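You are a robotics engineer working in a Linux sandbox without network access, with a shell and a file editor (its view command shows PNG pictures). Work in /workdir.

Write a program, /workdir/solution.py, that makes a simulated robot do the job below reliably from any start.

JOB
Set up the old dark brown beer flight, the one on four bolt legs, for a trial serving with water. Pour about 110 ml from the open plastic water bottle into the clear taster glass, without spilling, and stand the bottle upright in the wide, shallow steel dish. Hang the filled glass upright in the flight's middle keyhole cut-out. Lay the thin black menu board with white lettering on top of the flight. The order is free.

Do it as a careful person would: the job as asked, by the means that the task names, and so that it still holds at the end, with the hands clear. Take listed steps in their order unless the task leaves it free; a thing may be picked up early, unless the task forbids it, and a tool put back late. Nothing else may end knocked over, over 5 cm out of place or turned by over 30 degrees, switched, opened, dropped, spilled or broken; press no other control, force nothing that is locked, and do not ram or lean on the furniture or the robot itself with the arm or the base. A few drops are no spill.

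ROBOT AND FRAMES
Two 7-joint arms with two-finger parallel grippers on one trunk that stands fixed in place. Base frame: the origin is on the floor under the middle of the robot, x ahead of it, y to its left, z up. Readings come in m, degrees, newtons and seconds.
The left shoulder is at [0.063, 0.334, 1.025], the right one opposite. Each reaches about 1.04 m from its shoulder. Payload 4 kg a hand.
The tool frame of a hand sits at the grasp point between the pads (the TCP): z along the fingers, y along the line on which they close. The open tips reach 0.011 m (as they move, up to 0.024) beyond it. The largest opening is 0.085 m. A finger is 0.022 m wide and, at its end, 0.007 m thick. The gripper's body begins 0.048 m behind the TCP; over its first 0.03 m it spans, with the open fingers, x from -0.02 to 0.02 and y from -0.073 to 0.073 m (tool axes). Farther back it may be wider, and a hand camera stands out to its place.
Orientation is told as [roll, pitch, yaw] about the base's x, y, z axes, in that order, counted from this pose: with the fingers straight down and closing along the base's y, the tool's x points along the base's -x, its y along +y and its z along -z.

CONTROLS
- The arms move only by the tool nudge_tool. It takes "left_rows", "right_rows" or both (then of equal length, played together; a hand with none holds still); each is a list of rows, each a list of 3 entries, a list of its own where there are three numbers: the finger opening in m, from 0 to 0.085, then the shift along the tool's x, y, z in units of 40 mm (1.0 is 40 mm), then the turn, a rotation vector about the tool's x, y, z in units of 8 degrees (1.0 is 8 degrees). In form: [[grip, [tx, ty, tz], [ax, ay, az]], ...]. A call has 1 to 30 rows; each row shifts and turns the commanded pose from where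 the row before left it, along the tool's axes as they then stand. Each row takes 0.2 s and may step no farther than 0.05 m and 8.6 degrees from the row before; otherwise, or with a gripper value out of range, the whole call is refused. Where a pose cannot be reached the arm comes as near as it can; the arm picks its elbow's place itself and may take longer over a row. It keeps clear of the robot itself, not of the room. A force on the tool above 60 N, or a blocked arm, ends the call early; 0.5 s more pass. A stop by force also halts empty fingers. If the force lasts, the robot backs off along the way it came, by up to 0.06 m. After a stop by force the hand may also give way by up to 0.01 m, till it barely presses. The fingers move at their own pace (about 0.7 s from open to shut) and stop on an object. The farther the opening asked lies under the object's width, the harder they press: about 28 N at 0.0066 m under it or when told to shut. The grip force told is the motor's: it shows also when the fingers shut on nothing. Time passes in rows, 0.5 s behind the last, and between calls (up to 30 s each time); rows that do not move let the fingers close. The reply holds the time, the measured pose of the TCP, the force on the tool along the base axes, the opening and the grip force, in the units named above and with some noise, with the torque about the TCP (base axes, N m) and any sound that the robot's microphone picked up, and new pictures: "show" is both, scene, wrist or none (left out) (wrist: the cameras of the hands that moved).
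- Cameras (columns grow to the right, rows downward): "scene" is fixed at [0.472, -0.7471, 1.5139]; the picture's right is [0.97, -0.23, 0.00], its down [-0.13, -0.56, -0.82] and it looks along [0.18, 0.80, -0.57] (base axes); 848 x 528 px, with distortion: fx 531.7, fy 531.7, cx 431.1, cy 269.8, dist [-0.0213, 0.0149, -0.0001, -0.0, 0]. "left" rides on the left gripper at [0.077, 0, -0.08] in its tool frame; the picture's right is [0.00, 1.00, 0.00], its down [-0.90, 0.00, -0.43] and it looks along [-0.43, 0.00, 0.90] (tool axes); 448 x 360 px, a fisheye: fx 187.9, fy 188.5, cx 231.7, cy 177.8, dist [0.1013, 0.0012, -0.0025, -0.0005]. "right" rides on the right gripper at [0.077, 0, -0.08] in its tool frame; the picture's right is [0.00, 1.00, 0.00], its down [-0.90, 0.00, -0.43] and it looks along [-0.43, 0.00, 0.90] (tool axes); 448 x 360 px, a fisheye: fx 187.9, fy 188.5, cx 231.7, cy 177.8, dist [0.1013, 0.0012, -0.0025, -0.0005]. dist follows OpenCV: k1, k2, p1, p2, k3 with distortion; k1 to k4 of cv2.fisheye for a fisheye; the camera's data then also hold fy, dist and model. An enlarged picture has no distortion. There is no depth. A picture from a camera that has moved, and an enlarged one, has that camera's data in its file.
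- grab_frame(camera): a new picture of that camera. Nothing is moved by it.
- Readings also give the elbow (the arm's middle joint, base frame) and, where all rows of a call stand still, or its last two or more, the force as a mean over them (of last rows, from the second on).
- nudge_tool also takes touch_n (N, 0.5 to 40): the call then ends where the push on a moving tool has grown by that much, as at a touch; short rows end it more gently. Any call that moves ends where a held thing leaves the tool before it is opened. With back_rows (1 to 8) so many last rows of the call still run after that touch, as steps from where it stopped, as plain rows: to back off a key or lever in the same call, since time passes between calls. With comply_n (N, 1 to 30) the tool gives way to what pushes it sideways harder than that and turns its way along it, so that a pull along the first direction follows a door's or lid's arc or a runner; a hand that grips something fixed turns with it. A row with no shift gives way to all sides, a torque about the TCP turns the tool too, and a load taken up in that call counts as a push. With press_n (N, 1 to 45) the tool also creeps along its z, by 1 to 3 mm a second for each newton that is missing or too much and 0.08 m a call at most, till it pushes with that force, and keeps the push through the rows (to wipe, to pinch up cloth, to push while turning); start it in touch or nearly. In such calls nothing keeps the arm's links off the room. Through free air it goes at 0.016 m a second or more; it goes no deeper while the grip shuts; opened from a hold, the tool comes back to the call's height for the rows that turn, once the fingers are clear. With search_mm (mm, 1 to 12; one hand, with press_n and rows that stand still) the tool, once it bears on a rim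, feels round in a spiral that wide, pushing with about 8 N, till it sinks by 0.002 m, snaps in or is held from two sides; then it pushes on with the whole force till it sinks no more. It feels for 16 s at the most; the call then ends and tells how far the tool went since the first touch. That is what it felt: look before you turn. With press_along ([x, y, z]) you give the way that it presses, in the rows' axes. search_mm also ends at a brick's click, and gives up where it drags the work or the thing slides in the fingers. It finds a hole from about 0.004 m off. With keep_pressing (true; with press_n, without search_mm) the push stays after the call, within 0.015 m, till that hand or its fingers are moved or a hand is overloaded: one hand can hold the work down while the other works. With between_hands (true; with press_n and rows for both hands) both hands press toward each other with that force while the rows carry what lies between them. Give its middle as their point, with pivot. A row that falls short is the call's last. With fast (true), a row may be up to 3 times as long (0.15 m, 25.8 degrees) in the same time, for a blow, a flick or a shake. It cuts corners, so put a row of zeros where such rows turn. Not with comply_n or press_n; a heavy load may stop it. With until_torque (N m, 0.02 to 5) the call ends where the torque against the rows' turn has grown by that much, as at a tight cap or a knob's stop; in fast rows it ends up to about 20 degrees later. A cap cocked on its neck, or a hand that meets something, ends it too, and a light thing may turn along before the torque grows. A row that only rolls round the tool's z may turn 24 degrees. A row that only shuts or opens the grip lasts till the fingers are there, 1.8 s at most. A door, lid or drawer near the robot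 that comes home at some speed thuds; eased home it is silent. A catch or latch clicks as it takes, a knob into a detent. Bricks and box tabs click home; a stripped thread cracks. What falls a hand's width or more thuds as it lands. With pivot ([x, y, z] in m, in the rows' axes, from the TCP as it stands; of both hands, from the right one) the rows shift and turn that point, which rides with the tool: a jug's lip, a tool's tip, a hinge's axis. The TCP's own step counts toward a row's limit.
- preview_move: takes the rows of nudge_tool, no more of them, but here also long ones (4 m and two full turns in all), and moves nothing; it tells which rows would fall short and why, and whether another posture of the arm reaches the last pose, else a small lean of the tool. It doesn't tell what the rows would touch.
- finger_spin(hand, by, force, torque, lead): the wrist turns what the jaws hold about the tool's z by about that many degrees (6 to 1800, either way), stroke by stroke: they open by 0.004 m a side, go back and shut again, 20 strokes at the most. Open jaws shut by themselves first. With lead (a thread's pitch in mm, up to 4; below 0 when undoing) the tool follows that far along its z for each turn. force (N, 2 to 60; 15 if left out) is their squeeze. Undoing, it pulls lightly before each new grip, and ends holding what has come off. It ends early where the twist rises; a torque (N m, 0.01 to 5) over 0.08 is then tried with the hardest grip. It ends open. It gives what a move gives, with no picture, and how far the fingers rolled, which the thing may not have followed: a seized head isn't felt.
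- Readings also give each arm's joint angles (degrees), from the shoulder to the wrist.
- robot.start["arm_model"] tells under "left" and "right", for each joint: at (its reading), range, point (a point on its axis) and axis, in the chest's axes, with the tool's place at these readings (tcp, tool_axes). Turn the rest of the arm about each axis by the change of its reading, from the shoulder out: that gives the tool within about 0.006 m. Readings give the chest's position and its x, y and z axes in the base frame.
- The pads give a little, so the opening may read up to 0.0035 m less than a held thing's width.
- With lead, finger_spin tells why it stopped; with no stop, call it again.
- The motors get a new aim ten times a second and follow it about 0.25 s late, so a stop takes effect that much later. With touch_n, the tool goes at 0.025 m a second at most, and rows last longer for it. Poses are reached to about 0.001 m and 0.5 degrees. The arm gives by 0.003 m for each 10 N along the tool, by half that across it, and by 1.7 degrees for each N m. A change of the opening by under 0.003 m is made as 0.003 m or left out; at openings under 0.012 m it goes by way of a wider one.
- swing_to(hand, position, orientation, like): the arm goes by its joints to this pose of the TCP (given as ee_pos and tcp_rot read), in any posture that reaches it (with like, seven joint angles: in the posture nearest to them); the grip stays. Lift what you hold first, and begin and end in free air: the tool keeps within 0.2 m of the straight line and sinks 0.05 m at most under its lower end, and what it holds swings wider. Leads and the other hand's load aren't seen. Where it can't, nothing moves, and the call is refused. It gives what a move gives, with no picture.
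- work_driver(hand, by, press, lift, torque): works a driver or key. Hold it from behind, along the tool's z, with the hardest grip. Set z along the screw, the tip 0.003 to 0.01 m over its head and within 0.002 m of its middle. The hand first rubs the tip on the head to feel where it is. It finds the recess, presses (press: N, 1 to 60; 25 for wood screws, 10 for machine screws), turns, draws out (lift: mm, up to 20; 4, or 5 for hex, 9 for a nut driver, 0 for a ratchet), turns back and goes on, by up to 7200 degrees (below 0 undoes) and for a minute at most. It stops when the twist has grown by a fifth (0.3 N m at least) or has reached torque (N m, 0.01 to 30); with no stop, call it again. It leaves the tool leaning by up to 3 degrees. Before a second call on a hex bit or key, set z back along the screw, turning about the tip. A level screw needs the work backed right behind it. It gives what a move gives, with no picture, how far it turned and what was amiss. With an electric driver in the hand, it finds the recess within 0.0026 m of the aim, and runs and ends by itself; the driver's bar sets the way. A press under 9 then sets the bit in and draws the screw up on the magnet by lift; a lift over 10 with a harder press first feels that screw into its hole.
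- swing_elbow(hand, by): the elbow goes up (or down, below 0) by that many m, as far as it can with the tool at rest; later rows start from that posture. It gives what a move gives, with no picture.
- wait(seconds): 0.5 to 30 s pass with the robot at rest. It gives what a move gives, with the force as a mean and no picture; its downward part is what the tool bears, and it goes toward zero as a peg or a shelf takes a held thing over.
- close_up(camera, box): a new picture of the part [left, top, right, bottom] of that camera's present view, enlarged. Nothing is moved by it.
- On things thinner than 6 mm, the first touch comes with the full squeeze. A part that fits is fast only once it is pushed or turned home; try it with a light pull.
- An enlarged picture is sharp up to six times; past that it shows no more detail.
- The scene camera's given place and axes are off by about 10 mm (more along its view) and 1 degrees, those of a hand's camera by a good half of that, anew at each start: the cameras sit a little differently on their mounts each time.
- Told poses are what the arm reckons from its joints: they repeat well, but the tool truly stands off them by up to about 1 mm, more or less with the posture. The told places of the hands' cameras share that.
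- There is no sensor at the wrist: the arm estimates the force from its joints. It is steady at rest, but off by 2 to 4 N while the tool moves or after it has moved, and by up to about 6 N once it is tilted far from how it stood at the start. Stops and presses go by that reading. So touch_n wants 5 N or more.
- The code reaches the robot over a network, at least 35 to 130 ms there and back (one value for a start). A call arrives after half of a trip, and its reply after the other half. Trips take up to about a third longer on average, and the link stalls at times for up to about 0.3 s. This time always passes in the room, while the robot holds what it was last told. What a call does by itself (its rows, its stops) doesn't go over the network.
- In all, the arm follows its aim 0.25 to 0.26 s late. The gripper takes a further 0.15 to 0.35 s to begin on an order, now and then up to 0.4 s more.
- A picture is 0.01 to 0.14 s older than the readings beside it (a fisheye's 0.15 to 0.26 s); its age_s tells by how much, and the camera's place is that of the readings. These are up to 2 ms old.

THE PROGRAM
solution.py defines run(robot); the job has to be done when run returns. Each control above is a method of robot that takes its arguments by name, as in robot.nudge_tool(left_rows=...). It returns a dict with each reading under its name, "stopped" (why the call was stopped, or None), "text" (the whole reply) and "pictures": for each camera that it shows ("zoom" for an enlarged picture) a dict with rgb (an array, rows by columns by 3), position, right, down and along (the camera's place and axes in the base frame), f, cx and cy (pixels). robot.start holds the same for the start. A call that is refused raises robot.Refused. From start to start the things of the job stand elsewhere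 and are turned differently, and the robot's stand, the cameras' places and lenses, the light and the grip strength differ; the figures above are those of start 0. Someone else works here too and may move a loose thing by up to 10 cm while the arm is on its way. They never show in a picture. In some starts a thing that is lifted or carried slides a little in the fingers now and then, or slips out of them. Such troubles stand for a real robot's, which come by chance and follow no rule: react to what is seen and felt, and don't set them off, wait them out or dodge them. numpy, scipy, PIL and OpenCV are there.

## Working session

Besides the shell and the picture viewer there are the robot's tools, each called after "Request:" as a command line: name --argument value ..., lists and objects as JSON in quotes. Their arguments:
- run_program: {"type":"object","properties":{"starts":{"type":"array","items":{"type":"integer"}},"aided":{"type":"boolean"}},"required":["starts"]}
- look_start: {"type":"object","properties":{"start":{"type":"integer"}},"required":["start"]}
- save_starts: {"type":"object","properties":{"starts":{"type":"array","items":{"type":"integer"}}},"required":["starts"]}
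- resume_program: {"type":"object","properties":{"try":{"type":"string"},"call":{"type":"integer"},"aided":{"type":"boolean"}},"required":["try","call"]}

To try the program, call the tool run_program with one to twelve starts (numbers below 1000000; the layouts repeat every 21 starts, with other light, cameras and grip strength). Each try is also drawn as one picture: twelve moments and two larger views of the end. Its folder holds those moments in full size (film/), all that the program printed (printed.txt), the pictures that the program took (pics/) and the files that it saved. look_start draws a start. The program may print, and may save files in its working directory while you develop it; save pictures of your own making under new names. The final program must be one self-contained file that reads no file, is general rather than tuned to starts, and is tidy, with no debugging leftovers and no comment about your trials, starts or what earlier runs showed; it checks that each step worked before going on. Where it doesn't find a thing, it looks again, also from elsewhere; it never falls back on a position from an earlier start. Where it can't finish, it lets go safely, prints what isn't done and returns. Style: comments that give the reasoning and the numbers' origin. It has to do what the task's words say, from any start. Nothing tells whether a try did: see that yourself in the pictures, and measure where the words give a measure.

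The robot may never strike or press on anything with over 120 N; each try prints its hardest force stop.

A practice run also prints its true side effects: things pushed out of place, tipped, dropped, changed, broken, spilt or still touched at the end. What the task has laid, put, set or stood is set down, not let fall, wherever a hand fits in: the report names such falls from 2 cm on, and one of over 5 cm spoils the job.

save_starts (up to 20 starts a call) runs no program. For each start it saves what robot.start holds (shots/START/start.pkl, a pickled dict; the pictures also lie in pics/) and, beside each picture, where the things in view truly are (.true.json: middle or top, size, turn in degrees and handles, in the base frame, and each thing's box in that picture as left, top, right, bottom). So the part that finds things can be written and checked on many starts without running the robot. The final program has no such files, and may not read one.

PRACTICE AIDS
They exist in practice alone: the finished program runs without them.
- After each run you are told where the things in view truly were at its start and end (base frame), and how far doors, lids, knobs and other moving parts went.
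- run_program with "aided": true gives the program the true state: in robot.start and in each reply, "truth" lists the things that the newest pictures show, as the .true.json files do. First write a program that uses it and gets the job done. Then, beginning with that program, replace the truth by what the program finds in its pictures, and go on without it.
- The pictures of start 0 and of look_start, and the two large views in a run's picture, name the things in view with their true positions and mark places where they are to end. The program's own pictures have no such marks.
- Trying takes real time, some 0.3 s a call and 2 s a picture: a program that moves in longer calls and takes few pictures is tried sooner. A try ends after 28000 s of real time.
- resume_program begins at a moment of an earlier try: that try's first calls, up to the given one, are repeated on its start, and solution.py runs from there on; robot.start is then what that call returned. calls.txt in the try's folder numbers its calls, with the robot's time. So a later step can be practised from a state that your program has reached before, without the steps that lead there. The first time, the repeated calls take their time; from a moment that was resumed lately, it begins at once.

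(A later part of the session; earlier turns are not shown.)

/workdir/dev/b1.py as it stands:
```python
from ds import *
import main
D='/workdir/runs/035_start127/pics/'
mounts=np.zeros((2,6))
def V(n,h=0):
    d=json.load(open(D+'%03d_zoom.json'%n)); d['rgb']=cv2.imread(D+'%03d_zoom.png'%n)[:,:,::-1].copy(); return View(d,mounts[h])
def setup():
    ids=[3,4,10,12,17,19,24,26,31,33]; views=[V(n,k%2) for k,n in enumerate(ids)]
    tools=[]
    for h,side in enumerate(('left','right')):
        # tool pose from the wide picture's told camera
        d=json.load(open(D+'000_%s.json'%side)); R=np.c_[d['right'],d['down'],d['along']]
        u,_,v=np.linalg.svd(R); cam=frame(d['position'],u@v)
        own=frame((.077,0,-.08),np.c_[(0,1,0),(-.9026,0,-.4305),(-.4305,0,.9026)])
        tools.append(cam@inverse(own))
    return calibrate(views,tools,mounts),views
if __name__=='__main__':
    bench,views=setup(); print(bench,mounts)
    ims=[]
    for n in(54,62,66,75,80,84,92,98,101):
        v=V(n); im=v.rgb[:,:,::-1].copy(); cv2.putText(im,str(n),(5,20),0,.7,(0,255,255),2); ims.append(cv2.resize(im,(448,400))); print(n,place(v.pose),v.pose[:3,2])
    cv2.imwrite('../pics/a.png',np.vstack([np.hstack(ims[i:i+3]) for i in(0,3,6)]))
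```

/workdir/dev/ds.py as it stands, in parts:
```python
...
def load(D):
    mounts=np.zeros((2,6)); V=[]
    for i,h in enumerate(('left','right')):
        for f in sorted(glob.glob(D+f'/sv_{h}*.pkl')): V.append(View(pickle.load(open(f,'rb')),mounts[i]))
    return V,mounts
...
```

```bash
cd /workdir; cat src/p2_vision.py
```

```text
# --------------------------------------------------------------------------
# Pictures
# --------------------------------------------------------------------------

class View:
    """An enlarged picture of a hand camera: it is sharp and has no distortion."""

    def __init__(self, picture, mount):
        self.rgb = np.asarray(picture["rgb"], np.uint8)
        self.f, self.centre = picture["f"], np.array([picture["cx"], picture["cy"]])
        u, _, v = np.linalg.svd(np.c_[picture["right"], picture["down"], picture["along"]])
        self.told = frame(picture["position"], u @ v)
        self.mount = mount  # shift and rotation vector; one array for all views of a camera
        # In the logarithm a contrast counts alike in light and shade; 12 keeps the grain of black out.
        self.log = np.log(self.rgb.astype(np.float32) + 12)
        self.fields = {}

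    @property
    def pose(self):
        return self.told @ frame(self.mount[:3], Rotation.from_rotvec(self.mount[3:]).as_matrix())

    def project(self, points):
        pose = self.pose.astype(np.float32)
        local = (points.astype(np.float32).reshape(-1, 3) - pose[:3, 3]) @ pose[:3, :3]
        pixels = local[:, :2] * (self.f / np.maximum(local[:, 2:], 1e-4)) + self.centre.astype(np.float32)
        return pixels.reshape(points.shape[:-1] + (2,))

    def inside(self, pixels):
        height, width = self.rgb.shape[:2]
        u, v = pixels[..., 0], pixels[..., 1]
        return (u > 1) & (u < width - 2) & (v > 1) & (v < height - 2)

    @staticmethod
    def sample(image, pixels):
        """The image's values at a (rows, columns, 2) array of pixels. OpenCV takes 32766 rows at a time."""
        parts = np.array_split(np.clip(pixels, -9, 9999), 1 + len(pixels) // 30000)
        return np.concatenate([cv2.remap(image, part, None, cv2.INTER_LINEAR) for part in parts])

    def edges(self, blur):
        """Edge strength against its surroundings, as a vector at twice the edge's angle.

        With the angle doubled, a dark-to-light and a light-to-dark edge agree, which
        glass and steel need, and clutter of all directions cancels.
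        """
        if 0 not in self.fields:
            smooth = cv2.GaussianBlur(self.log, (0, 0), 0.8)
            dx, dy = cv2.Scharr(smooth, -1, 1, 0), cv2.Scharr(smooth, -1, 0, 1)
            xx, yy, xy = (dx * dx).sum(2), (dy * dy).sum(2), (dx * dy).sum(2)
            size = np.sqrt(xx + yy) + 1e-6
            scale = size * (cv2.GaussianBlur(size, (0, 0), 3) + 1.5 * np.median(size))
            self.fields[0] = np.dstack([(yy - xx) / scale, -2 * xy / scale]).astype(np.float32)
        blur = int(min(round(blur), 8))
        if blur not in self.fields:
            self.fields[blur] = cv2.GaussianBlur(self.fields[0], (0, 0), blur)
        return self.fields[blur]

    def mask(self, tint):
        """1 where hue, saturation and brightness lie within the tint's bounds."""
        if tint not in self.fields:
            hsv = cv2.cvtColor(cv2.GaussianBlur(self.rgb.astype(np.float32) / 255, (0, 0), 0.6), cv2.COLOR_RGB2HSV)
            low, high = np.array(tint, float).T
            self.fields[tint] = ((hsv >= low) & (hsv <= high)).all(2).astype(np.float32)
        return self.fields[tint]


# --------------------------------------------------------------------------
# The things. Sizes are in m, as measured in enlarged pictures; a thing's own
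# frame has its origin in the middle of its foot and z upward.
# --------------------------------------------------------------------------

def circle(radius, height, degrees):
    radius, height, angle = np.broadcast_arrays(radius, height, np.radians(degrees))
    return np.stack([radius * np.cos(angle), radius * np.sin(angle), height], -1)


def strokes(points):
    """A line through the points as short strokes (..., n, 2, 3)."""
    return np.stack([points[..., :-1, :], points[..., 1:, :]], -2)


def polygon(corners, spacing):
    corners = np.array(corners, float)
    sides = [np.linspace(a, b, 1 + int(np.ceil(np.linalg.norm(b - a) / spacing)))
             for a, b in zip(corners, np.roll(corners, -1, 0))]
    return np.concatenate([strokes(side) for side in sides])


def hoop(radius, height, count=24):
    """A level circle. Its strokes are kept short so that their middles lie on it."""
    return circle(radius, height, np.linspace(0, 360, count, endpoint=False)[:, None] + [-1, 1])


class Round:
    """A thing of revolution. profile: (height, outer radius) from the foot up."""

    turns = (0,)
    hoops = ()  # (radius, height) of circles that show all round
    bands = ()  # the same, of circles that show on the near side only
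    sides = 6   # strokes for each side of the silhouette

    def radius(self, height):
        return np.interp(height, *np.transpose(self.profile))

    @property
    def height(self):
        return self.profile[-1][0]

    @property
    def half(self):
        return np.full(2, max(radius for _, radius in self.profile))

    def outline(self, eyes):
        """Strokes (len(eyes), n, 2, 3) along the edges seen from each eye."""
        facing = azimuth_of(eyes)[:, None, None]
        parts = [np.broadcast_to(hoop(r, z, 20), (len(eyes), 20, 2, 3)) for r, z in self.hoops]
        near = np.linspace(-65, 65, 7)[:, None] + [-1, 1]
        parts += [circle(r, z, facing + near) for r, z in self.bands]
        # The silhouette runs where the wall's normal is square to the line of sight.
        z = self.height * np.linspace(0.1, 0.85, self.sides)[:, None] + [-0.002, 0.002]
        r = self.radius(z)
        slope = np.diff(r) / np.diff(z)
        cosine = (r + slope * (eyes[:, 2, None, None] - z)) / np.hypot(*eyes[:, :2].T)[:, None, None]
        angle = np.degrees(np.arccos(np.clip(cosine, -0.9, 0.9)))
        parts += [circle(r, z, facing + angle), circle(r, z, facing - angle)]
        return np.concatenate(parts, 1)


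class Glass(Round):
    name = "glass"
    profile = [(0, 0.021), (0.105, 0.0333)]
    bore = [(0.0095, 0.0196), (0.105, 0.0307)]  # (height, inner radius)
    hoops = [(0.0333, 0.104), (0.0305, 0.104)]
    bands = [(0.021, 0.001), (0.0195, 0.0095)]
    sides = 10
    size = 0.06

    def outline(self, eyes):
        """From right above, as the holding hand sees it, the floor shows in place of the silhouette."""
        outline = super().outline(eyes)
        above = np.hypot(*eyes[:, :2].T) < 0.3 * eyes[:, 2]
        rim = 20 * len(self.hoops)
        outline[above, rim:] = hoop(*self.bands[1], outline.shape[1] - rim)
        return outline


class ToppledGlass(Round):
    """The glass on its side. Seen so, its edges are as straight as many others, so each part has to show."""

    rest = frame(0.0209 * Z) @ turn(Y, 83.3)  # its axis climbs by the wall's slope
    turns = range(0, 360, 8)
    profile, hoops, bands, sides, size = Glass.profile, Glass.hoops[:1], Glass.bands[:1], 10, 0.06
    parts = 20, 27, 37  # the strokes with which the foot and the two sides begin


class Bottle(Round):
    name = "bottle"
    profile = [(0, 0.028), (0.012, 0.0315), (0.07, 0.0323), (0.134, 0.032), (0.15, 0.027), (0.17, 0.0193),
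               (0.187, 0.013), (0.196, 0.016), (0.202, 0.016), (0.213, 0.0125)]
    hoops = [(0.012, 0.2125)]
    bands = [(0.0157, 0.2015), (0.0157, 0.197), (0.032, 0.1095), (0.032, 0.064)]  # neck ring, label
    sides = 12
    size = 0.1
    patch = circle(0.015, 0.199, np.arange(0, 360, 45))  # the yellow ring on its neck
    tint, tinted_share = ((34, 65), (0.35, 1), (0.25, 1)), 0.1


class Neck(Round):
    """The bottle's top, from the yellow ring up."""

    on_bottle = frame(0.197 * Z)
    profile = [(0, 0.0157), (0.0047, 0.0157), (0.0055, 0.0135), (0.016, 0.0128)]
    hoops = [(0.0123, 0.0155)]
    bands = [(0.0155, 0), (0.0155, 0.0045)]
    size = 0.03


class Dish(Round):
    name = "dish"
    profile = [(0, 0.066), (0.042, 0.075)]
    hoops = [(0.0745, 0.042), (0.0735, 0.042)]
    bands = []
    sides = 0
    size = 0.08


class Board:
    name = "menu board"
    turns = range(-90, 90, 5)
    half = np.array([0.025, 0.1])  # its length lies along its y
    height = 0.002
    size = 0.1
    rim = polygon([(-0.025, -0.1, 0), (0.025, -0.1, 0), (0.025, 0.1, 0), (-0.025, 0.1, 0)], 0.0125) + 0.001 * Z
    patch = combinations((-0.016, 0.016), np.linspace(-0.08, 0.08, 4), (0.002,)).T  # beside its lettering
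    tint, tinted_share = ((0, 360), (0, 0.3), (0, 0.5)), 0.3

    def outline(self, eyes):
        return np.broadcast_to(self.rim, (len(eyes),) + self.rim.shape)


class Flight:
    name = "flight"
    turns = range(-45, 46, 3)
    half = np.array([0.08, 0.15])  # its length lies along its y, the keyholes open toward -x
    under, height = 0.089, 0.109   # the plank's faces over the bench
    size = 0.15
    keyhole_x, keyhole_pitch, keyhole_radius, neck = -0.031, 0.087, 0.027, 0.0225
    bolts = [(-0.056, 0.135), (-0.058, -0.133), (0.060, 0.133), (0.058, -0.125)]
    patch = combinations((-0.035, 0.005, 0.04), (-0.13, -0.0435, 0.0435, 0.13), (0.109,)).T  # between the keyholes
    # Its reddish brown has a hue of 20 degrees; the oak flight and the bench have 30 and are lighter.
    tint, tinted_share = ((5, 26), (0.2, 0.7), (0.15, 0.7)), 0.4

    def __init__(self):
        (x, y), corners = self.half, []
        mouth = 180 - np.degrees(np.arcsin(self.neck / self.keyhole_radius))
        for middle in self.keyhole_pitch * np.array([1, 0, -1]):
            arc = circle(self.keyhole_radius, 0, np.linspace(mouth, -mouth, 11)) + [self.keyhole_x, middle, 0]
            corners += [(-x, middle + self.neck, 0), *arc, (-x, middle - self.neck, 0)]
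        self.rim = polygon(corners + [(-x, -y, 0), (x, -y, 0), (x, y, 0), (-x, y, 0)], 0.02)
        self.heads = np.concatenate([hoop(0.011, self.height + 0.001, 6) + [*bolt, 0] for bolt in self.bolts])

    def outline(self, eyes):
        # Of a side that faces the eye the lower edge stands out against the bench, else the upper.
        outward = np.cross(self.rim[:, 1] - self.rim[:, 0], Z)
        faces = ((eyes[:, None] - self.rim[:, 0]) * outward).sum(2) > 0
        rim = self.rim + np.where(faces, self.under + 0.002, self.height - 0.002)[..., None, None] * Z
        return np.concatenate([rim, np.broadcast_to(self.heads, (len(eyes),) + self.heads.shape)], 1)


class Fingers:
    """The open fingers' pads, in the tool's frame: the edges that their own camera sees."""

    height, size = 0.011, 0.05
    pad = np.concatenate([strokes(np.linspace(start, end, 7)) for start, end in (
        ((-0.0105, 0.0427, -0.022), (-0.0105, 0.0427, 0.008)),  # the inner face's far edge
        ((-0.007, 0.0427, 0.0113), (0.007, 0.0427, 0.0113)),    # its end
        ((0.011, 0.0435, 0.009), (0.011, 0.049, 0.009)),        # the near side's rounded end
        ((0.011, 0.0496, -0.022), (0.011, 0.0496, 0.008)))])    # and its outer edge
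    rim = np.r_[pad, pad * [1, -1, 1]]
    outline = Board.outline


GLASS, BOTTLE, DISH, BOARD, FLIGHT = Glass(), Bottle(), Dish(), Board(), Flight()
TOPPLED_GLASS, NECK, FINGERS = ToppledGlass(), Neck(), Fingers()


def middle_of(thing, pose):
    return place(pose) + thing.height / 2 * pose[:3, 2]


def is_toppled(pose):
    return lean_of(pose) > 60


def match(thing, poses, views, slack=0.0):
    """How well the thing's outline lies on edges, for each pose; slack (m) forgives an offset."""
    total, weight = 0, 0
    for view in views:
        eye = place(view.pose)
        eyes = np.einsum("nji,nj->ni", poses[:, :3, :3], eye - place(poses))
        outline = thing.outline(eyes)
        ends = view.project(apply(poses, outline.reshape(len(poses), -1, 3))).reshape(outline.shape[:-1] + (2,))
        middle, way = (ends[:, :, 0] + ends[:, :, 1]) / 2, ends[:, :, 1] - ends[:, :, 0]
        distance = np.median(np.linalg.norm(eyes - [0, 0, thing.height], axis=1))
        field = view.sample(view.edges(slack * view.f / distance), middle)
        du, dv = way[..., 0], way[..., 1]
        along = (field[..., 0] * (du * du - dv * dv) + field[..., 1] * 2 * du * dv) / (du * du + dv * dv + 1e-9)
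        seen = view.inside(middle)
        total, weight = total + along * seen, weight + seen.mean(1)
    parts = [np.maximum(part.mean(1), 0) for part in np.split(total, getattr(thing, "parts", ()), 1)]
    # A place that hardly shows must not win by a few chance edges.
    return np.prod(parts, 0) ** (1 / len(parts)) / np.maximum(weight, max(0.7, 0.35 * len(views)))


def refine(thing, pose, views, freedom, steps=(0.004, 0.002, 0.001, 0.0004), pivot=None):
    """Climbs to the best match. freedom lists shifts (0-2) and turns (3-5) in the pivot's axes."""
    pivot = pose if pivot is None else pivot
    own = inverse(pivot) @ pose
    moves = np.zeros((3 ** len(freedom), 6))
    moves[:, freedom] = combinations(*[(0, -1, 1)] * len(freedom)).T
    for step in steps:
        trials = frame(moves[:, :3] * step, Rotation.from_rotvec(moves[:, 3:] * step / thing.size).as_matrix())
        for _ in range(8):
            scores = match(thing, pivot @ trials @ own, views, slack=0.6 * step)
            pivot = pivot @ trials[scores.argmax()]
            if scores.argmax() == 0:
                break
    pose = pivot @ own
    return pose, match(thing, pose[None], views)[0]


def settle(thing, pose, view):
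    """Lets the fit of a round thing in one view slide along the line of sight.

    Seen from the side, each mm by which its foot's height is off would else shift it by up to 5 mm.
    """
    sight, lifts = middle_of(thing, pose) - place(view.pose), np.arange(-0.005, 0.0051, 0.001)
    fits = [refine(thing, start, [view], [0, 1], steps=(0.002, 0.001, 0.0004))
            for start in frame(np.outer(lifts / sight[2], sight)) @ pose]
    return fits[np.argmax([score for _, score in fits] - (lifts / 0.018) ** 2)]


def tinted(thing, poses, views, points=None):
    """The share of the thing's patch, or of other points, that has its colour, for each pose."""
    total, weight = np.zeros(len(poses)), np.zeros(len(poses))
    for view in views:
        pixels = view.project(apply(poses, thing.patch if points is None else points))
        seen = view.inside(pixels)
        total += (view.sample(view.mask(thing.tint), pixels) * seen).mean(1)
        weight += seen.mean(1)
    return total / np.maximum(weight, 1)


def search(thing, views, corner, opposite, rest, plausible, by_colour):
    """The best poses, with their scores, that have the middle within a rectangle.

    rest is a pose that gives the height and the lean.
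    """
    step, freedom = (0.005, [0, 1]) if len(thing.turns) == 1 else (0.007, [0, 1, 5])
    x, y = np.meshgrid(*[np.arange(a, b, step) for a, b in zip(corner, opposite)])
    places, poses = frame(np.c_[x.ravel(), y.ravel(), np.zeros(x.size)]), []
    for angle in thing.turns:
        turned = places @ (turn(Z, angle) @ frame(middle_of(thing, rest) * [-1, -1, 0]) @ rest)
        poses.append(turned[tinted(thing, turned, views) > thing.tinted_share] if by_colour else turned)
    poses = np.concatenate(poses)
    if len(poses) == 0:
        return []
    batches = np.array_split(poses, 1 + len(poses) // 1000)
    scores = np.concatenate([match(thing, batch, views, slack=0.6 * step) for batch in batches])
    found = []
    while len(found) < 6 and scores.max() > 0:
        pose = poses[scores.argmax()]
        scores[np.linalg.norm(place(poses) - place(pose), axis=1) < 0.015] = 0
        if plausible(pose):
            found.append(refine(thing, pose, views, freedom, pivot=frame(middle_of(thing, pose))))
    return found


def grasp_point(view, tool):
    """Where the open fingers show the TCP to be, in the camera's own frame."""
    steps = np.arange(-0.03, 0.0301, 0.002)
    poses = tool @ frame(combinations(steps, steps[5:-5], steps).T)
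    pose = poses[match(FINGERS, poses, [view], slack=0.001).argmax()]
    pose = refine(FINGERS, pose, [view], [0, 1, 2], steps=(0.001, 0.0004, 0.0002))[0]
    return place(inverse(view.pose) @ pose)


def calibrate(views, tools, mounts):
    """Corrects both cameras' mounts in place and returns the bench's height.

    The cameras sit about 5 mm and 0.5 degrees off their told places. The first two views,
    taken at the given tool poses, show the open fingers, and that fixes the cameras' places.
    Their turns follow from the spots that two views share, as the rays to those have to meet.
    """
    sift = cv2.SIFT_create(contrastThreshold=0.015, enable_precise_upscale=True)
    rays, marks = [], []
    for view in views:
        grey = cv2.createCLAHE(2.0, (4, 4)).apply(cv2.cvtColor(view.rgb, cv2.COLOR_RGB2GRAY))
        spots, described = sift.detectAndCompute(grey, None)
        ray = np.c_[(np.array([s.pt for s in spots]) - view.centre) / view.f, np.ones(len(spots))]
        rays.append(ray / np.linalg.norm(ray, axis=1, keepdims=True))
        marks.append(np.sqrt(described / described.sum(1, keepdims=True)))
    pairs = [(i, j, rays[i][best.queryIdx], rays[j][best.trainIdx])
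             for i, j in itertools.combinations(range(len(views)), 2)
             for best, second in cv2.BFMatcher().knnMatch(marks[i], marks[j], 2)
             if best.distance < 0.8 * second.distance]
    first, second, ray_a, ray_b = map(np.array, zip(*pairs))
    told = np.array([place(inverse(view.told) @ tool) for view, tool in zip(views, tools)])

    def meet(turns, seen):
        """For each pair: the angle by which the rays miss, their meeting point, range and parallax."""
        mounts[:, 3:] = turns.reshape(-1, 3)
        mounts[:, :3] = told - Rotation.from_rotvec(mounts[:, 3:]).apply(seen)
        poses = np.array([view.pose for view in views])
        a = np.einsum("nij,nj->ni", poses[first, :3, :3], ray_a)
        b = np.einsum("nij,nj->ni", poses[second, :3, :3], ray_b)
        base = place(poses[second]) - place(poses[first])
        normal, side_a, side_b = np.cross(a, b), np.cross(base, a), np.cross(base, b)
        miss = (normal * base).sum(1) / np.sqrt((side_a ** 2 + side_b ** 2).sum(1) + 1e-12)
        sine = np.linalg.norm(normal, axis=1) + 1e-9
        range_a, range_b = (side_b * normal).sum(1) / sine ** 2, (side_a * normal).sum(1) / sine ** 2
        return miss, place(poses[first]) + a * range_a[:, None], np.minimum(range_a, range_b), sine

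    turns = mounts[:, 3:].ravel()
    for limit in (0.04, 0.01, 0.004):  # radians: from the mounts' error down to one pixel
        seen = np.array([grasp_point(view, tool) for view, tool in zip(views, tools)])
        miss, points, distance, sine = meet(turns, seen)
        good = (abs(miss) < limit) & (distance > 0.15) & (distance < 1.5) & (sine > 0.1)
        good &= points[:, 2] > 0.7
        turns = least_squares(lambda turns: meet(turns, seen)[0][good] * 4 / limit, turns, loss="cauchy").x
    miss, points, _, sine = meet(turns, seen)
    note('calibrated %d pairs %.3f' % (good.sum(), np.median(abs(miss[good])) * 1e3))
    # The bench is the lowest level on which many of the spots lie.
    heights = np.sort(points[good & (sine > 0.25), 2])
    crowded = heights[:-20][heights[20:] - heights[:-20] < 0.004]
    if len(crowded) == 0:
        raise Trouble("the pictures share too few spots to show the bench")
    return np.median(heights[abs(heights - crowded[0] - 0.003) < 0.008])


def held_bottle(tool, pose, views):
    """Where the held bottle is, or None. The holding hand's view comes first.

    That camera is 5 cm from the neck. The yellow ring shows the neck's direction and its
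    edges the range, to about 2 mm, which is what a pour needs. The bottle's outline then
    only has to tell how it has swivelled.
    """
    facing = azimuth_of(place(inverse(pose) @ views[0].pose))
    near, sides = facing + np.linspace(-70, 70, 9), facing + np.repeat([-75, 75], 5)
    on_ring = np.r_[circle(0.0153, 0.198, near), circle(0.0153, 0.2005, near)]
    off_ring = np.r_[circle(0.0157, 0.195, near), circle(0.0172, 0.199, sides)]
    along, across = np.arange(-0.036, 0.0361, 0.001), np.arange(-0.004, 0.0041, 0.001)
    poses = frame(combinations(along, across, along).T @ tool[:3, :3].T) @ pose
    yellow = tinted(BOTTLE, poses, views[:1], on_ring) - tinted(BOTTLE, poses, views[:1], off_ring)
    if yellow.max() < 0.5:
        return None
    likely = yellow > 0.6 * yellow.max()
    necks = poses[likely] @ NECK.on_bottle
    neck = necks[(match(NECK, necks, views, slack=0.0005) + 0.5 * yellow[likely]).argmax()]
    neck = refine(NECK, neck, views, [0, 1, 2], steps=(0.0004,))[0]
    note('ring %.2f neck %.2f' % (yellow.max(), match(NECK, neck[None], views)[0]))
    swivel = np.arange(-30, 30.1, 0.5)
    poses = frame(place(neck)) @ turn(tool[:3, 1], swivel) @ frame(axes=neck[:3, :3]) @ inverse(NECK.on_bottle)
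    return poses[(match(BOTTLE, poses, views, slack=0.001) - abs(swivel) / 300).argmax()]


def held_glass(tool, pose, views):
    """Where the held glass is, or None. It can slide any way along the pads and swivel between them."""
    steps = np.arange(-0.018, 0.0181, 0.0015)
    x, z, swivel = combinations(steps, steps, np.arange(-12, 12.1, 2))
    poses = tool @ frame(np.c_[x, 0 * x, z]) @ turn(Y, swivel) @ inverse(tool) @ pose
    best = (match(GLASS, poses, views, slack=0.001) - abs(swivel) / 200).argmax()
    pose, score = refine(GLASS, poses[best], views, [0, 1, 2, 4], steps=(0.001, 0.0004), pivot=tool)
    note('glass score %.2f' % score)
    return pose if score > 0.25 else None
```

```bash
cd /workdir; ls runs | tail -12; ls runs/035_start127 runs/035_start127/film | head -40; cat runs/035_start127/printed.txt | cut -c1-200 | head -40; cat dev/b2.py; cat dev/hooks.py; cat dev/stub.sh
```

```text
034_start3
034_start7
035_start122
035_start123
035_start124
035_start125
035_start126
035_start127
035_start128
035_start129
035_start130
035_start131
runs/035_start127:
calls.txt
film
film.png
pics
printed.txt
solution.py

runs/035_start127/film:
00_0s.png
01_38s.png
02_93s.png
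03_120s.png
04_155s.png
05_198s.png
06_293s.png
07_363s.png
08_454s.png
09_580s.png
10_720s.png
11_885s.png
Trouble while trying to lay the menu board on the flight: the left arm stopped: stopped in row 6 (left hand): the held thing left the tool; the commanded pose is now the measured one.
Trouble while trying to lay the menu board on the flight: the menu board is no longer where it was.
Trouble while trying to lay the menu board on the flight: the menu board is no longer where it was.
Trouble while trying to lay the menu board on the flight: the menu board is no longer where it was.
Trouble while trying to lay the menu board on the flight: the menu board is no longer where it was.
Trouble while trying to lay the menu board on the flight: the menu board is no longer where it was.
Trouble while trying to lay the menu board on the flight: the fingers did not close on the menu board.
Trouble while trying to lay the menu board on the flight: the fingers did not close on the menu board.
Trouble while trying to lay the menu board on the flight: there is no clear way to take the menu board.
Trouble while trying to lay the menu board on the flight: there is no clear way to take the menu board.
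Trouble while trying to lay the menu board on the flight: there is no clear way to take the menu board.
Trouble while trying to lay the menu board on the flight: there is no clear way to take the menu board.
Trouble while trying to lay the menu board on the flight: there is no clear way to take the menu board.
Trouble while trying to lay the menu board on the flight: there is no clear way to take the menu board.
Trouble while trying to lay the menu board on the flight: there is no clear way to take the menu board.
Trouble while trying to lay the menu board on the flight: there is no clear way to take the menu board.
Trouble while trying to lay the menu board on the flight: there is no clear way to take the menu board.
Trouble while trying to lay the menu board on the flight: there is no clear way to take the menu board.
Trouble while trying to lay the menu board on the flight: there is no clear way to take the menu board.
Trouble while trying to lay the menu board on the flight: there is no clear way to take the menu board.
Trouble while trying to lay the menu board on the flight: there is no clear way to take the menu board.
Trouble while trying to lay the menu board on the flight: there is no clear way to take the menu board.
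Trouble while trying to lay the menu board on the flight: there is no clear way to take the menu board.
Trouble while trying to lay the menu board on the flight: there is no clear way to take the menu board.
Not done: lay the menu board on the flight.
from b1 import *
from plan_test import Fake
bench,views=setup()
job=Job(Fake(1)); job.bench=bench
main.note=lambda t,**d: print('   ',t,place(d['pose']).round(4),'lean %.0f az %.0f'%(lean_of(d['pose']),azimuth_of(d['pose'][:3,0]))) if 'pose' in d else None
for th in(FLIGHT,BOARD): job.record(th,job.best_fit(th,views)[0])
start=job.at[BOARD]
for ids in[(54,62,66),(80,84,92),(106,113,117)]:
    vs=[V(n) for n in ids]; job.at[BOARD]=start; t=time.time()
    job.dropped.add(BOARD)
    p,s=job.best_fit(BOARD,vs,MOVED); print('%.1fs'%(time.time()-t))
    for roll in(-25,25):
        f=search(BOARD,vs,*(place(start)[:2]+[[-MOVED],[MOVED]]),frame((0,0,bench+.0105))@turn(Y,roll),lambda p:True,True)
        q,s=max(f,key=lambda e:e[1]); r,s2=refine(BOARD,q,vs,range(6),steps=(0.004,0.002,0.001,0.0004))
        print(ids,roll,place(q),'%.2f'%s,'->',place(r),'lean %.1f %.2f'%(lean_of(r),s2))
# development only: emulates disturbances by spoiling what the program believes
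import numpy as np, main
from main import *
def moved(job):
    rng=np.random.default_rng(int(abs(job.readings['right_joint angles'][0]*1000)))
    def shift(th):
        for _ in range(300):
            p=frame(circle(rng.uniform(.05,.1),0,rng.uniform(0,360)))@job.at[th]
            if th in(BOARD,FLIGHT): p=p@turn(Z,rng.uniform(-15,15))
            if th is FLIGHT:
                if place(p)[0]<place(job.at[th])[0]+.005 and abs(place(p)[1]-place(job.at[th])[1])<.09: break
                continue
            bl=np.array(job.thing_blocks(without=(th,))+job.furniture)
            if clearance(carried(p,skin(th))[None],bl).min()>.02 and place(p)[0]-th.half[0]>.38: break
        main.note('HOOK believe %s at %s, really %s'%(th.name,place(p).round(3),place(job.at[th]).round(3))); job.at[th]=p
    done=set()
    def once(key,th):
        if key not in done: done.add(key); shift(th)
    ot,op,otb=job.take,job.put,job.take_bottle
    def take(arm,th,*a,**k): once(('t',th),th); return ot(arm,th,*a,**k)
    def put(arm,sup,*a,**k):
        if arm.thing is not BOARD: once(('p',sup),sup)
        return op(arm,sup,*a,**k)
    def tb(): otb(); once('pour',GLASS)
    job.take,job.put,job.take_bottle=take,put,tb
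    job.run()
def aside(job):
    done=set(); op=job.put
    mode=int(abs(job.readings['right_joint angles'][0]*1000))%2
    def put(arm,sup,*a,**k):
        th=arm.thing
        if th not in done and (th is BOARD or ALL):
            done.add(th); main.note('HOOK put aside '+th.name)
            if th is BOARD:
                job.at[BOARD]=frame((-.085,0,-OFFCUT))@job.at[BOARD]@turn(Z,TW)
            job.free_hands(); job.lost.add(th); raise Trouble('hook')
        return op(arm,sup,*a,**k)
    job.put=put
    job.run()
def board_only(tw):
    def hook(job):
        global ALL,TW
        ALL,TW=False,tw
        job.pour=job.stand_bottle=job.hang_glass=lambda:None
        aside(job)
    return hook
def drop_glass(job):
    """lets the empty glass go at growing heights while it is lifted, and logs how it lands"""
    heights=[.04,.06,.08,.11,.14]; of=Arm.follow
    def follow(self,poses,**o):
        if self.thing is GLASS and heights:
            z=place(np.array(poses)@inverse(self.grip))[:,2]-job.bench
            if z.max()>heights[0]:
                h=heights.pop(0); k=int(np.argmax(z>h)); rows=self.rows(poses[:k+3][-30:])
                for r in rows[max(k-3,0):]: r[0]=.072
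                self.call('nudge_tool',left_rows=rows); self.slipped=True
                self.call('wait',seconds=3); self.call('grab_frame',camera='scene')
                t=[t for t in job.readings.get('truth') or [] if t['name']=='taster glass']
                main.note('HOOK dropped from %.2f: %s'%(h,t and (t[0]['centre'],t[0]['tilt'])))
                if t and t[0]['tilt']>30 and not GO_ON: raise SystemExit
                return 'hook'
        return of(self,poses,**o)
    Arm.follow=follow
    job.lay_board=job.pour=job.stand_bottle=lambda:None
    try: job.run()
    except SystemExit:
        job.left.thing=None; job.at[GLASS]=frame((*place(job.at[GLASS])[:2],job.bench)); job.retries=0
        try: job.find(GLASS)
        except Trouble as e: main.note('HOOK %s'%e)
GO_ON=False
def pinch_trials(job):
    """how long does a tip pinch hold a board that lies flat on the bench?"""
    arm=job.left; w=.05
    job.survey()
    class Stop(Exception): pass
    def put(*a,**k): raise Stop
    job.put=put
    try: job.lay_board()
    except Stop: pass
    job.at[BOARD]=frame((-.088,0,-OFFCUT))@job.at[BOARD]
    job.put_aside(arm)
    for lean,depth,squeeze in[(12,.007,.015),(12,.01,.015),(18,.007,.015),(18,.01,.015),(25,.009,.015),(25,.012,.015),(12,.008,.005),(18,.008,.005),(25,.009,.005),(35,.009,.015),(35,.009,.005)]:
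        reach=fingertip(w)*np.cos(np.radians(lean))+.011*np.sin(np.radians(lean))
        side=1 if (job.at[BOARD][:3,0]@X)>0 else -1
        grip=aimed((0,0,reach-depth),-90*side,90-lean); arm.opening=w+.024
        try:
            arm.go(backed(job.at[BOARD]@grip,.07)); job.at[BOARD]=job.best_fit(BOARD,[arm.look(arm.box_around(BOARD,job.at[BOARD],.04))],.04)[0]
            arm.go(job.at[BOARD]@grip,pace=(.015,4)); arm.set_opening(w-squeeze); w1=arm.width; f=job.readings['left_contact_force']
            arm.slipped=False; base=arm.aim; t0=job.readings['t']; res='held'
            try:
                arm.go(raised(base,depth+.008),pace=(.008,4)); up=arm.aim
                for k in range(6):
                    if arm.width<w-.003 and squeeze>.01: res='gone at %d'%k; break
                    arm.go(raised(up,.02)@frame((.02,0,0))@turn(X,15),raised(up,.02)@frame((-.02,0,0))@turn(X,-15),up,pace=(.02,5))
            except Trouble as e: res='dropped'
            main.note('HOOK lean %d depth %.3f squeeze %.3f: width %.4f force %s grip %.0f %s after %.1f width %.4f'%(lean,depth,squeeze,w1,f,job.readings['left_grasp_force'],res,job.readings['t']-t0,arm.width))
            arm.go(raised(base,depth),pace=(.008,4)); arm.set_opening(.07); arm.go(backed(arm.aim,.04))
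        except Trouble as e: main.note('HOOK %s'%e)
def topple_glass(job):
    """lets the empty glass go, leaning, so that it topples; the program has to hang it all the same"""
    rng=np.random.default_rng(int(abs(job.readings['right_joint angles'][0]*1000)))
    left=[2]; op=job.put
    def put(arm,sup,*a,**k):
        if arm.thing is GLASS and left[0]==2:
            left[0]=0; g=arm.aim@inverse(arm.grip); az=azimuth_of(arm.aim[:3,2])+rng.uniform(-70,70)
            arm.go(raised(frame(place(g))@turn(circle(1,0,az+90),45)@frame(-place(g))@arm.aim,-.005),pace=(.01,3))
            arm.set_opening(OPEN); arm.slipped=True; arm.call('wait',seconds=2); main.note('HOOK toppled toward %.0f'%az)
            raise Trouble('hook')
        return op(arm,sup,*a,**k)
    job.put=put
    job.lay_board=job.pour=job.stand_bottle=lambda:None
    job.run()
def mixed(job):
    k=round(job.readings['right_joint angles'][0],1)
    main.note('HOOK key %s'%k)
    (board_only(20 if k==PINCH[0] else -15) if k in PINCH else topple_glass)(job)
import pickle
PINCH=[round(pickle.load(open('/workdir/shots/%d/start.pkl'%n,'rb'))['right_joint angles'][0],1) for n in(15,15)]
#!/bin/bash
# stub.sh [hook]: development stub with logging
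cd /workdir/dev; python3 -c "import ds"
printf "import sys; sys.path.insert(0,'/workdir/dev')\nimport wrap, hooks\ndef run(robot): wrap.run(robot, ${1:-None})\n" > /workdir/solution.py; cat /workdir/solution.py
```

View /workdir/runs/035_start127/film/04_155s.png

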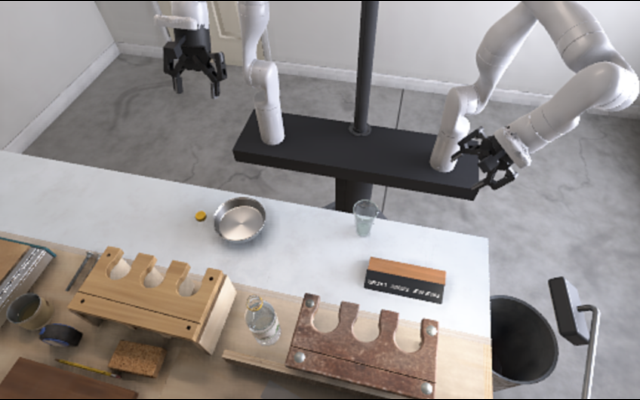

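```bash
cd /workdir; ls runs/035_start127/pics | grep png | sed -n 8,30p | tr '\n' ' '; cat dev/b1.py; cat dev/wrap.py; sed -n 1,75p runs/035_start127/calls.txt | cut -c1-110
```

```text
017_zoom.png 019_zoom.png 024_zoom.png 026_zoom.png 031_zoom.png 033_zoom.png 040_zoom.png 044_zoom.png 054_zoom.png 055_zoom.png 062_zoom.png 063_zoom.png 066_zoom.png 067_zoom.png 075_zoom.png 080_zoom.png 081_zoom.png 084_zoom.png 085_zoom.png 092_zoom.png 093_zoom.png 098_zoom.png 101_zoom.png from ds import *
import main
D='/workdir/runs/035_start127/pics/'
mounts=np.zeros((2,6))
def V(n,h=0):
    d=json.load(open(D+'%03d_zoom.json'%n)); d['rgb']=cv2.imread(D+'%03d_zoom.png'%n)[:,:,::-1].copy(); return View(d,mounts[h])
def setup():
    ids=[3,4,10,12,17,19,24,26,31,33]; views=[V(n,k%2) for k,n in enumerate(ids)]
    tools=[]
    for h,side in enumerate(('left','right')):
        # tool pose from the wide picture's told camera
        d=json.load(open(D+'000_%s.json'%side)); R=np.c_[d['right'],d['down'],d['along']]
        u,_,v=np.linalg.svd(R); cam=frame(d['position'],u@v)
        own=frame((.077,0,-.08),np.c_[(0,1,0),(-.9026,0,-.4305),(-.4305,0,.9026)])
        tools.append(cam@inverse(own))
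    return calibrate(views,tools,mounts),views
if __name__=='__main__':
    bench,views=setup(); print(bench,mounts)
    ims=[]
    for n in(54,62,66,75,80,84,92,98,101):
        v=V(n); im=v.rgb[:,:,::-1].copy(); cv2.putText(im,str(n),(5,20),0,.7,(0,255,255),2); ims.append(cv2.resize(im,(448,400))); print(n,place(v.pose),v.pose[:3,2])
    cv2.imwrite('../pics/a.png',np.vstack([np.hstack(ims[i:i+3]) for i in(0,3,6)]))
# development wrapper: logs notes, saves views, compares with the truth
import sys,pickle,traceback,time
import numpy as np, cv2
import main
from main import *
NAMES={'water bottle':'bottle','taster glass':'glass','steel parts dish':'dish','menu board':'menu board','old beer flight':'flight'}
def run(robot,hook=None):
    log=open('log.txt','w'); job=Job(robot); n=[0]; truth={}; calls=[0]
    np.set_printoptions(precision=4,suppress=True,linewidth=170)
    pickle.dump(robot.start,open('start.pkl','wb'))
    def note(text,**d):
        if d.get('views'):
            n[0]+=1; th=d['thing']
            pickle.dump(dict(text=text,thing=th.name,pose=d['pose'],tool=d.get('tool'),grip=d.get('grip'),truth=job.readings.get('truth'),at={k.name:v for k,v in job.at.items()},bench=job.bench,
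               views=[dict(rgb=v.rgb,f=v.f,cx=v.centre[0],cy=v.centre[1],position=place(v.told),right=v.told[:3,0],down=v.told[:3,1],along=v.told[:3,2],mount=v.mount.copy()) for v in d['views']] if len(d['views'])<6 or th is FLIGHT else None),open('n%03d.pkl'%n[0],'wb'))
            text='[%d] '%n[0]+text
            if d['pose'] is not None and not text.split('] ')[1].startswith('t '):
                text+=' pos %s'%place(d['pose']).round(4)
                for t in job.readings.get('truth') or []:
                    if NAMES.get(t['name'])==th.name:
                        text+=' err %s tilt %s'%(((apply(d['pose'],np.array([[0,0,t['size'][2]/2 if th is not FLIGHT else .099]]))[0]-t['centre'])*1000).round(1),t['tilt'])
        log.write('c%d %.1f %s\n'%(calls[0],job.readings['t'],text)); log.flush()
    main.note=note
    oc=Arm.call
    def call(self,control,**a):
        calls[0]+=1; r=oc(self,control,**a)
        if r.get('stopped'): note('STOPPED %s: %s'%(control,r['stopped']))
        if 'sound' in r.get('text','').lower() or 'heard' in r.get('text','').lower(): note('SOUND '+r['text'][-200:])
        return r
    Arm.call=call
    og=Job.check_grip
    def cg(self,arm,w=None):
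        for t in job.readings.get('truth') or []:
            if NAMES.get(t['name'])==arm.thing.name and w is None: note('grip check width %.4f'%arm.width)
        return og(self,arm,w)
    Job.check_grip=cg
    import builtins
    def pr(*a): note(' '.join(map(str,a))); builtins.print(*a)
    main.print=pr
    if hook: hook(job)
    else: job.run()
    note('end cpu %.0f'%time.process_time())
1 1.2 s nudge_tool
2 2.4 s nudge_tool
3 2.5 s close_up
4 2.6 s close_up
5 13.1 s swing_to
6 23.3 s swing_to
7 24.3 s wait
8 24.4 s close_up
9 25.5 s wait
10 25.6 s close_up
11 28.0 s nudge_tool
12 30.4 s nudge_tool
13 31.5 s wait
14 31.6 s close_up
15 32.7 s wait
16 32.8 s close_up
17 35.2 s nudge_tool
18 37.8 s nudge_tool
19 38.9 s wait
20 39.0 s close_up
21 40.1 s wait
22 40.2 s close_up
23 42.6 s nudge_tool
24 45.1 s nudge_tool
25 46.2 s wait
26 46.3 s close_up
27 47.4 s wait
28 47.5 s close_up
29 80.9 s swing_to
30 87.3 s swing_to
31 89.3 s nudge_tool
32 90.4 s wait
33 90.5 s close_up
34 91.8 s nudge_tool
35 92.9 s wait
36 93.0 s close_up
37 94.7 s nudge_tool
38 96.5 s nudge_tool
39 98.5 s nudge_tool
40 100.3 s nudge_tool
41 103.0 s nudge_tool
42 106.0 s swing_to
43 107.1 s wait
44 107.2 s close_up
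45 107.3 s close_up
46 111.8 s swing_to
47 115.8 s swing_to
48 119.8 s swing_to
49 120.9 s wait
50 121.0 s close_up
51 121.0 s close_up
52 123.6 s swing_to
53 124.7 s wait
54 124.8 s close_up
55 124.9 s close_up
56 130.4 s swing_to
57 134.6 s swing_to
58 138.7 s swing_to
59 140.7 s nudge_tool
60 141.8 s wait
61 141.8 s close_up
62 144.2 s nudge_tool
63 145.8 s swing_to
64 146.8 s wait
65 146.9 s close_up
66 147.0 s close_up
67 149.7 s swing_to
68 150.8 s wait
69 150.9 s close_up
70 151.0 s close_up
71 155.4 s swing_to
72 159.2 s swing_to
73 163.1 s swing_to
74 164.2 s wait
75 164.3 s close_up
```

```bash
cd /workdir; python3 - <<'E'
import json,glob
f=sorted(glob.glob('shots/1/pics/*scene.true.json'))[0]
d=json.load(open(f))
for t in (d if isinstance(d,list) else d.get('things',d)): print({k:v for k,v in t.items() if k!='box'})
E
cat dev/ed.py; cat dev/plan_test.py | head -60; cat dev/l7.py; grep -l "left the tool" runs/*/printed.txt | xargs grep -c "menu board on the flight" | head -30
```

```text
{'name': 'water bottle', 'centre': [0.832, -0.077, 0.966], 'size': [0.064, 0.064, 0.213], 'yaw': -2.0, 'tilt': 0, 'foot_top_z': [0.86, 1.073]}
{'name': 'taster glass', 'centre': [0.492, 0.097, 0.913], 'size': [0.067, 0.065, 0.105], 'yaw': -136.0, 'tilt': 0, 'foot_top_z': [0.86, 0.965]}
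{'name': 'steel parts dish', 'centre': [0.552, -0.25, 0.881], 'size': [0.15, 0.146, 0.042], 'yaw': -5.0, 'tilt': 0, 'foot_top_z': [0.86, 0.902]}
{'name': 'old beer flight second keyhole', 'top': [0.802, 0.15, 0.906], 'size': [0.054, 0.054], 'yaw': -90.0}
{'name': 'menu board', 'centre': [0.6, 0.23, 0.881], 'size': [0.2, 0.05, 0.002], 'yaw': -90.0, 'tilt': 0, 'foot_top_z': [0.88, 0.882]}
{'name': 'old beer flight', 'centre': [0.833, 0.15, 0.959], 'size': [0.302, 0.162, 0.02], 'yaw': -90.0, 'tilt': 0, 'foot_top_z': [0.949, 0.969]}
{'name': 'cherry offcut', 'centre': [0.6, 0.23, 0.87], 'size': [0.2, 0.04, 0.02], 'yaw': -90.0, 'tilt': 0, 'foot_top_z': [0.86, 0.88]}
{'name': 'lid', 'centre': [0.55, -0.38, 0.866], 'size': [0.032, 0.032, 0.013], 'yaw': -90.0, 'tilt': 0, 'foot_top_z': [0.86, 0.873]}
def sub(p,a,b):
    s=open(p).read(); assert s.count(a)==1,(p,a,s.count(a)); open(p,'w').write(s.replace(a,b))
def between(p,a,b,new):
    s=open(p).read(); i=s.index(a); j=s.index(b,i); open(p,'w').write(s[:i]+new+s[j:])
G,V,M,J=['/workdir/src/'+n for n in('p1_geometry.py','p2_vision.py','p3_motion.py','p4_job.py')]
# dry run of the planner on a layout, with a fake robot that follows my own kinematics
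from ds import *
import main
class Fake:
    class Refused(Exception): pass
    def __init__(s,n): s.start=pickle.load(open(f'/workdir/shots/{n}/start.pkl','rb'))
def dry(n,shift=None,verbose=True):
    job=Job(Fake(n)); T=truth_of(n)
    for m in range(n+21,40,21):
        for k,v in truth_of(m).items(): T.setdefault(k,v)
    out=[]; main.note=lambda t,**d: out.append(t)
    job.bench=.86
    for th in THINGS: job.at[th]=T[th.name]
    job.furniture=[block(job.at[FLIGHT],(np.ptp(x)/2,np.ptp(y)/2),*z,middle=(np.mean(x),np.mean(y))) for x,y,z in FURNITURE]
    if shift: shift(job)
    job.offcut=[block(job.at[BOARD],(0.02,0.1),-OFFCUT,0)]
    def setq(a,q):
        p=a.forward(q[None])[0][0]; job.readings[a.side+'_joint angles']=q; job.readings[a.side+'_ee_pos']=place(p)
        job.readings[a.side+'_tcp_rot']=Rotation.from_matrix(p[:3,:3]@FINGERS_DOWN).as_euler('xyz',degrees=True)
    for a in(job.left,job.right):
        def swing(goal,q,a=a):
            setq(a,a.solve(np.array(q,float)[None],goal[None],20)[0][0]); a.aim=goal
        def follow(poses,a=a,**k):
            q=a.joints[None]
            for p in poses: q,m=a.solve(q,p[None],2)
            setq(a,q[0]); a.aim=poses[-1]
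            if m[0]>.004: return 'short'
        def set_opening(o,a=a): a.opening=o; job.readings[a.side+'_grip_width']=o if o>.06 else o+.014
        a.swing,a.follow,a.set_opening=swing,follow,set_opening
        p,az,pi=SURVEY[-1]; swing(aimed(np.multiply(p,(1,a.sign,1)),a.sign*az,pi),(10,0,0,80,10,55,-45))
    job.look_again=lambda *a:None; job.check_grip=lambda *a:None
    def dose(way,g=None): job.tip(way,READY,88); job.water=110
    job.dose=dose
    t=time.time(); res='ok'
    try:
        for st in(job.lay_board,job.hang_glass,job.pour,job.stand_bottle): st()
        for a in(job.left,job.right): job.withdraw(a)
    except Trouble as e: res='FAIL %s'%e
    return res,out,time.time()-t,job
if __name__=='__main__':
    for n in map(int,sys.argv[2:]):
        res,out,t,job=dry(n)
        if sys.argv[1]=='v': print(n,res,'%.0fs'%t); print('\n'.join(out))
        else: print(n,res,'%.0fs'%t,' | '.join(o.split(': ')[1].replace(' of ','/').replace(', cost','') for o in out if ', cost' in o and 'park' not in o))
from plan_test import *
for n in map(int,sys.argv[1:]):
    res,out,t,job=dry(n)
    print(n,res,'%.0fs'%t,' | '.join(o.replace('withdraw ','').replace('back ','').replace('inward ','').replace('aside ','') for o in out if o.startswith('withdraw') and 'cost' not in o),flush=True)
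runs/018_start12/printed.txt:1
runs/020_start44/printed.txt:1
runs/024_start15/printed.txt:2
runs/026_start100/printed.txt:0
runs/026_start102/printed.txt:0
runs/026_start108/printed.txt:0
runs/026_start109/printed.txt:25
runs/028_start110/printed.txt:2
runs/033_start14/printed.txt:0
runs/035_start127/printed.txt:25
```

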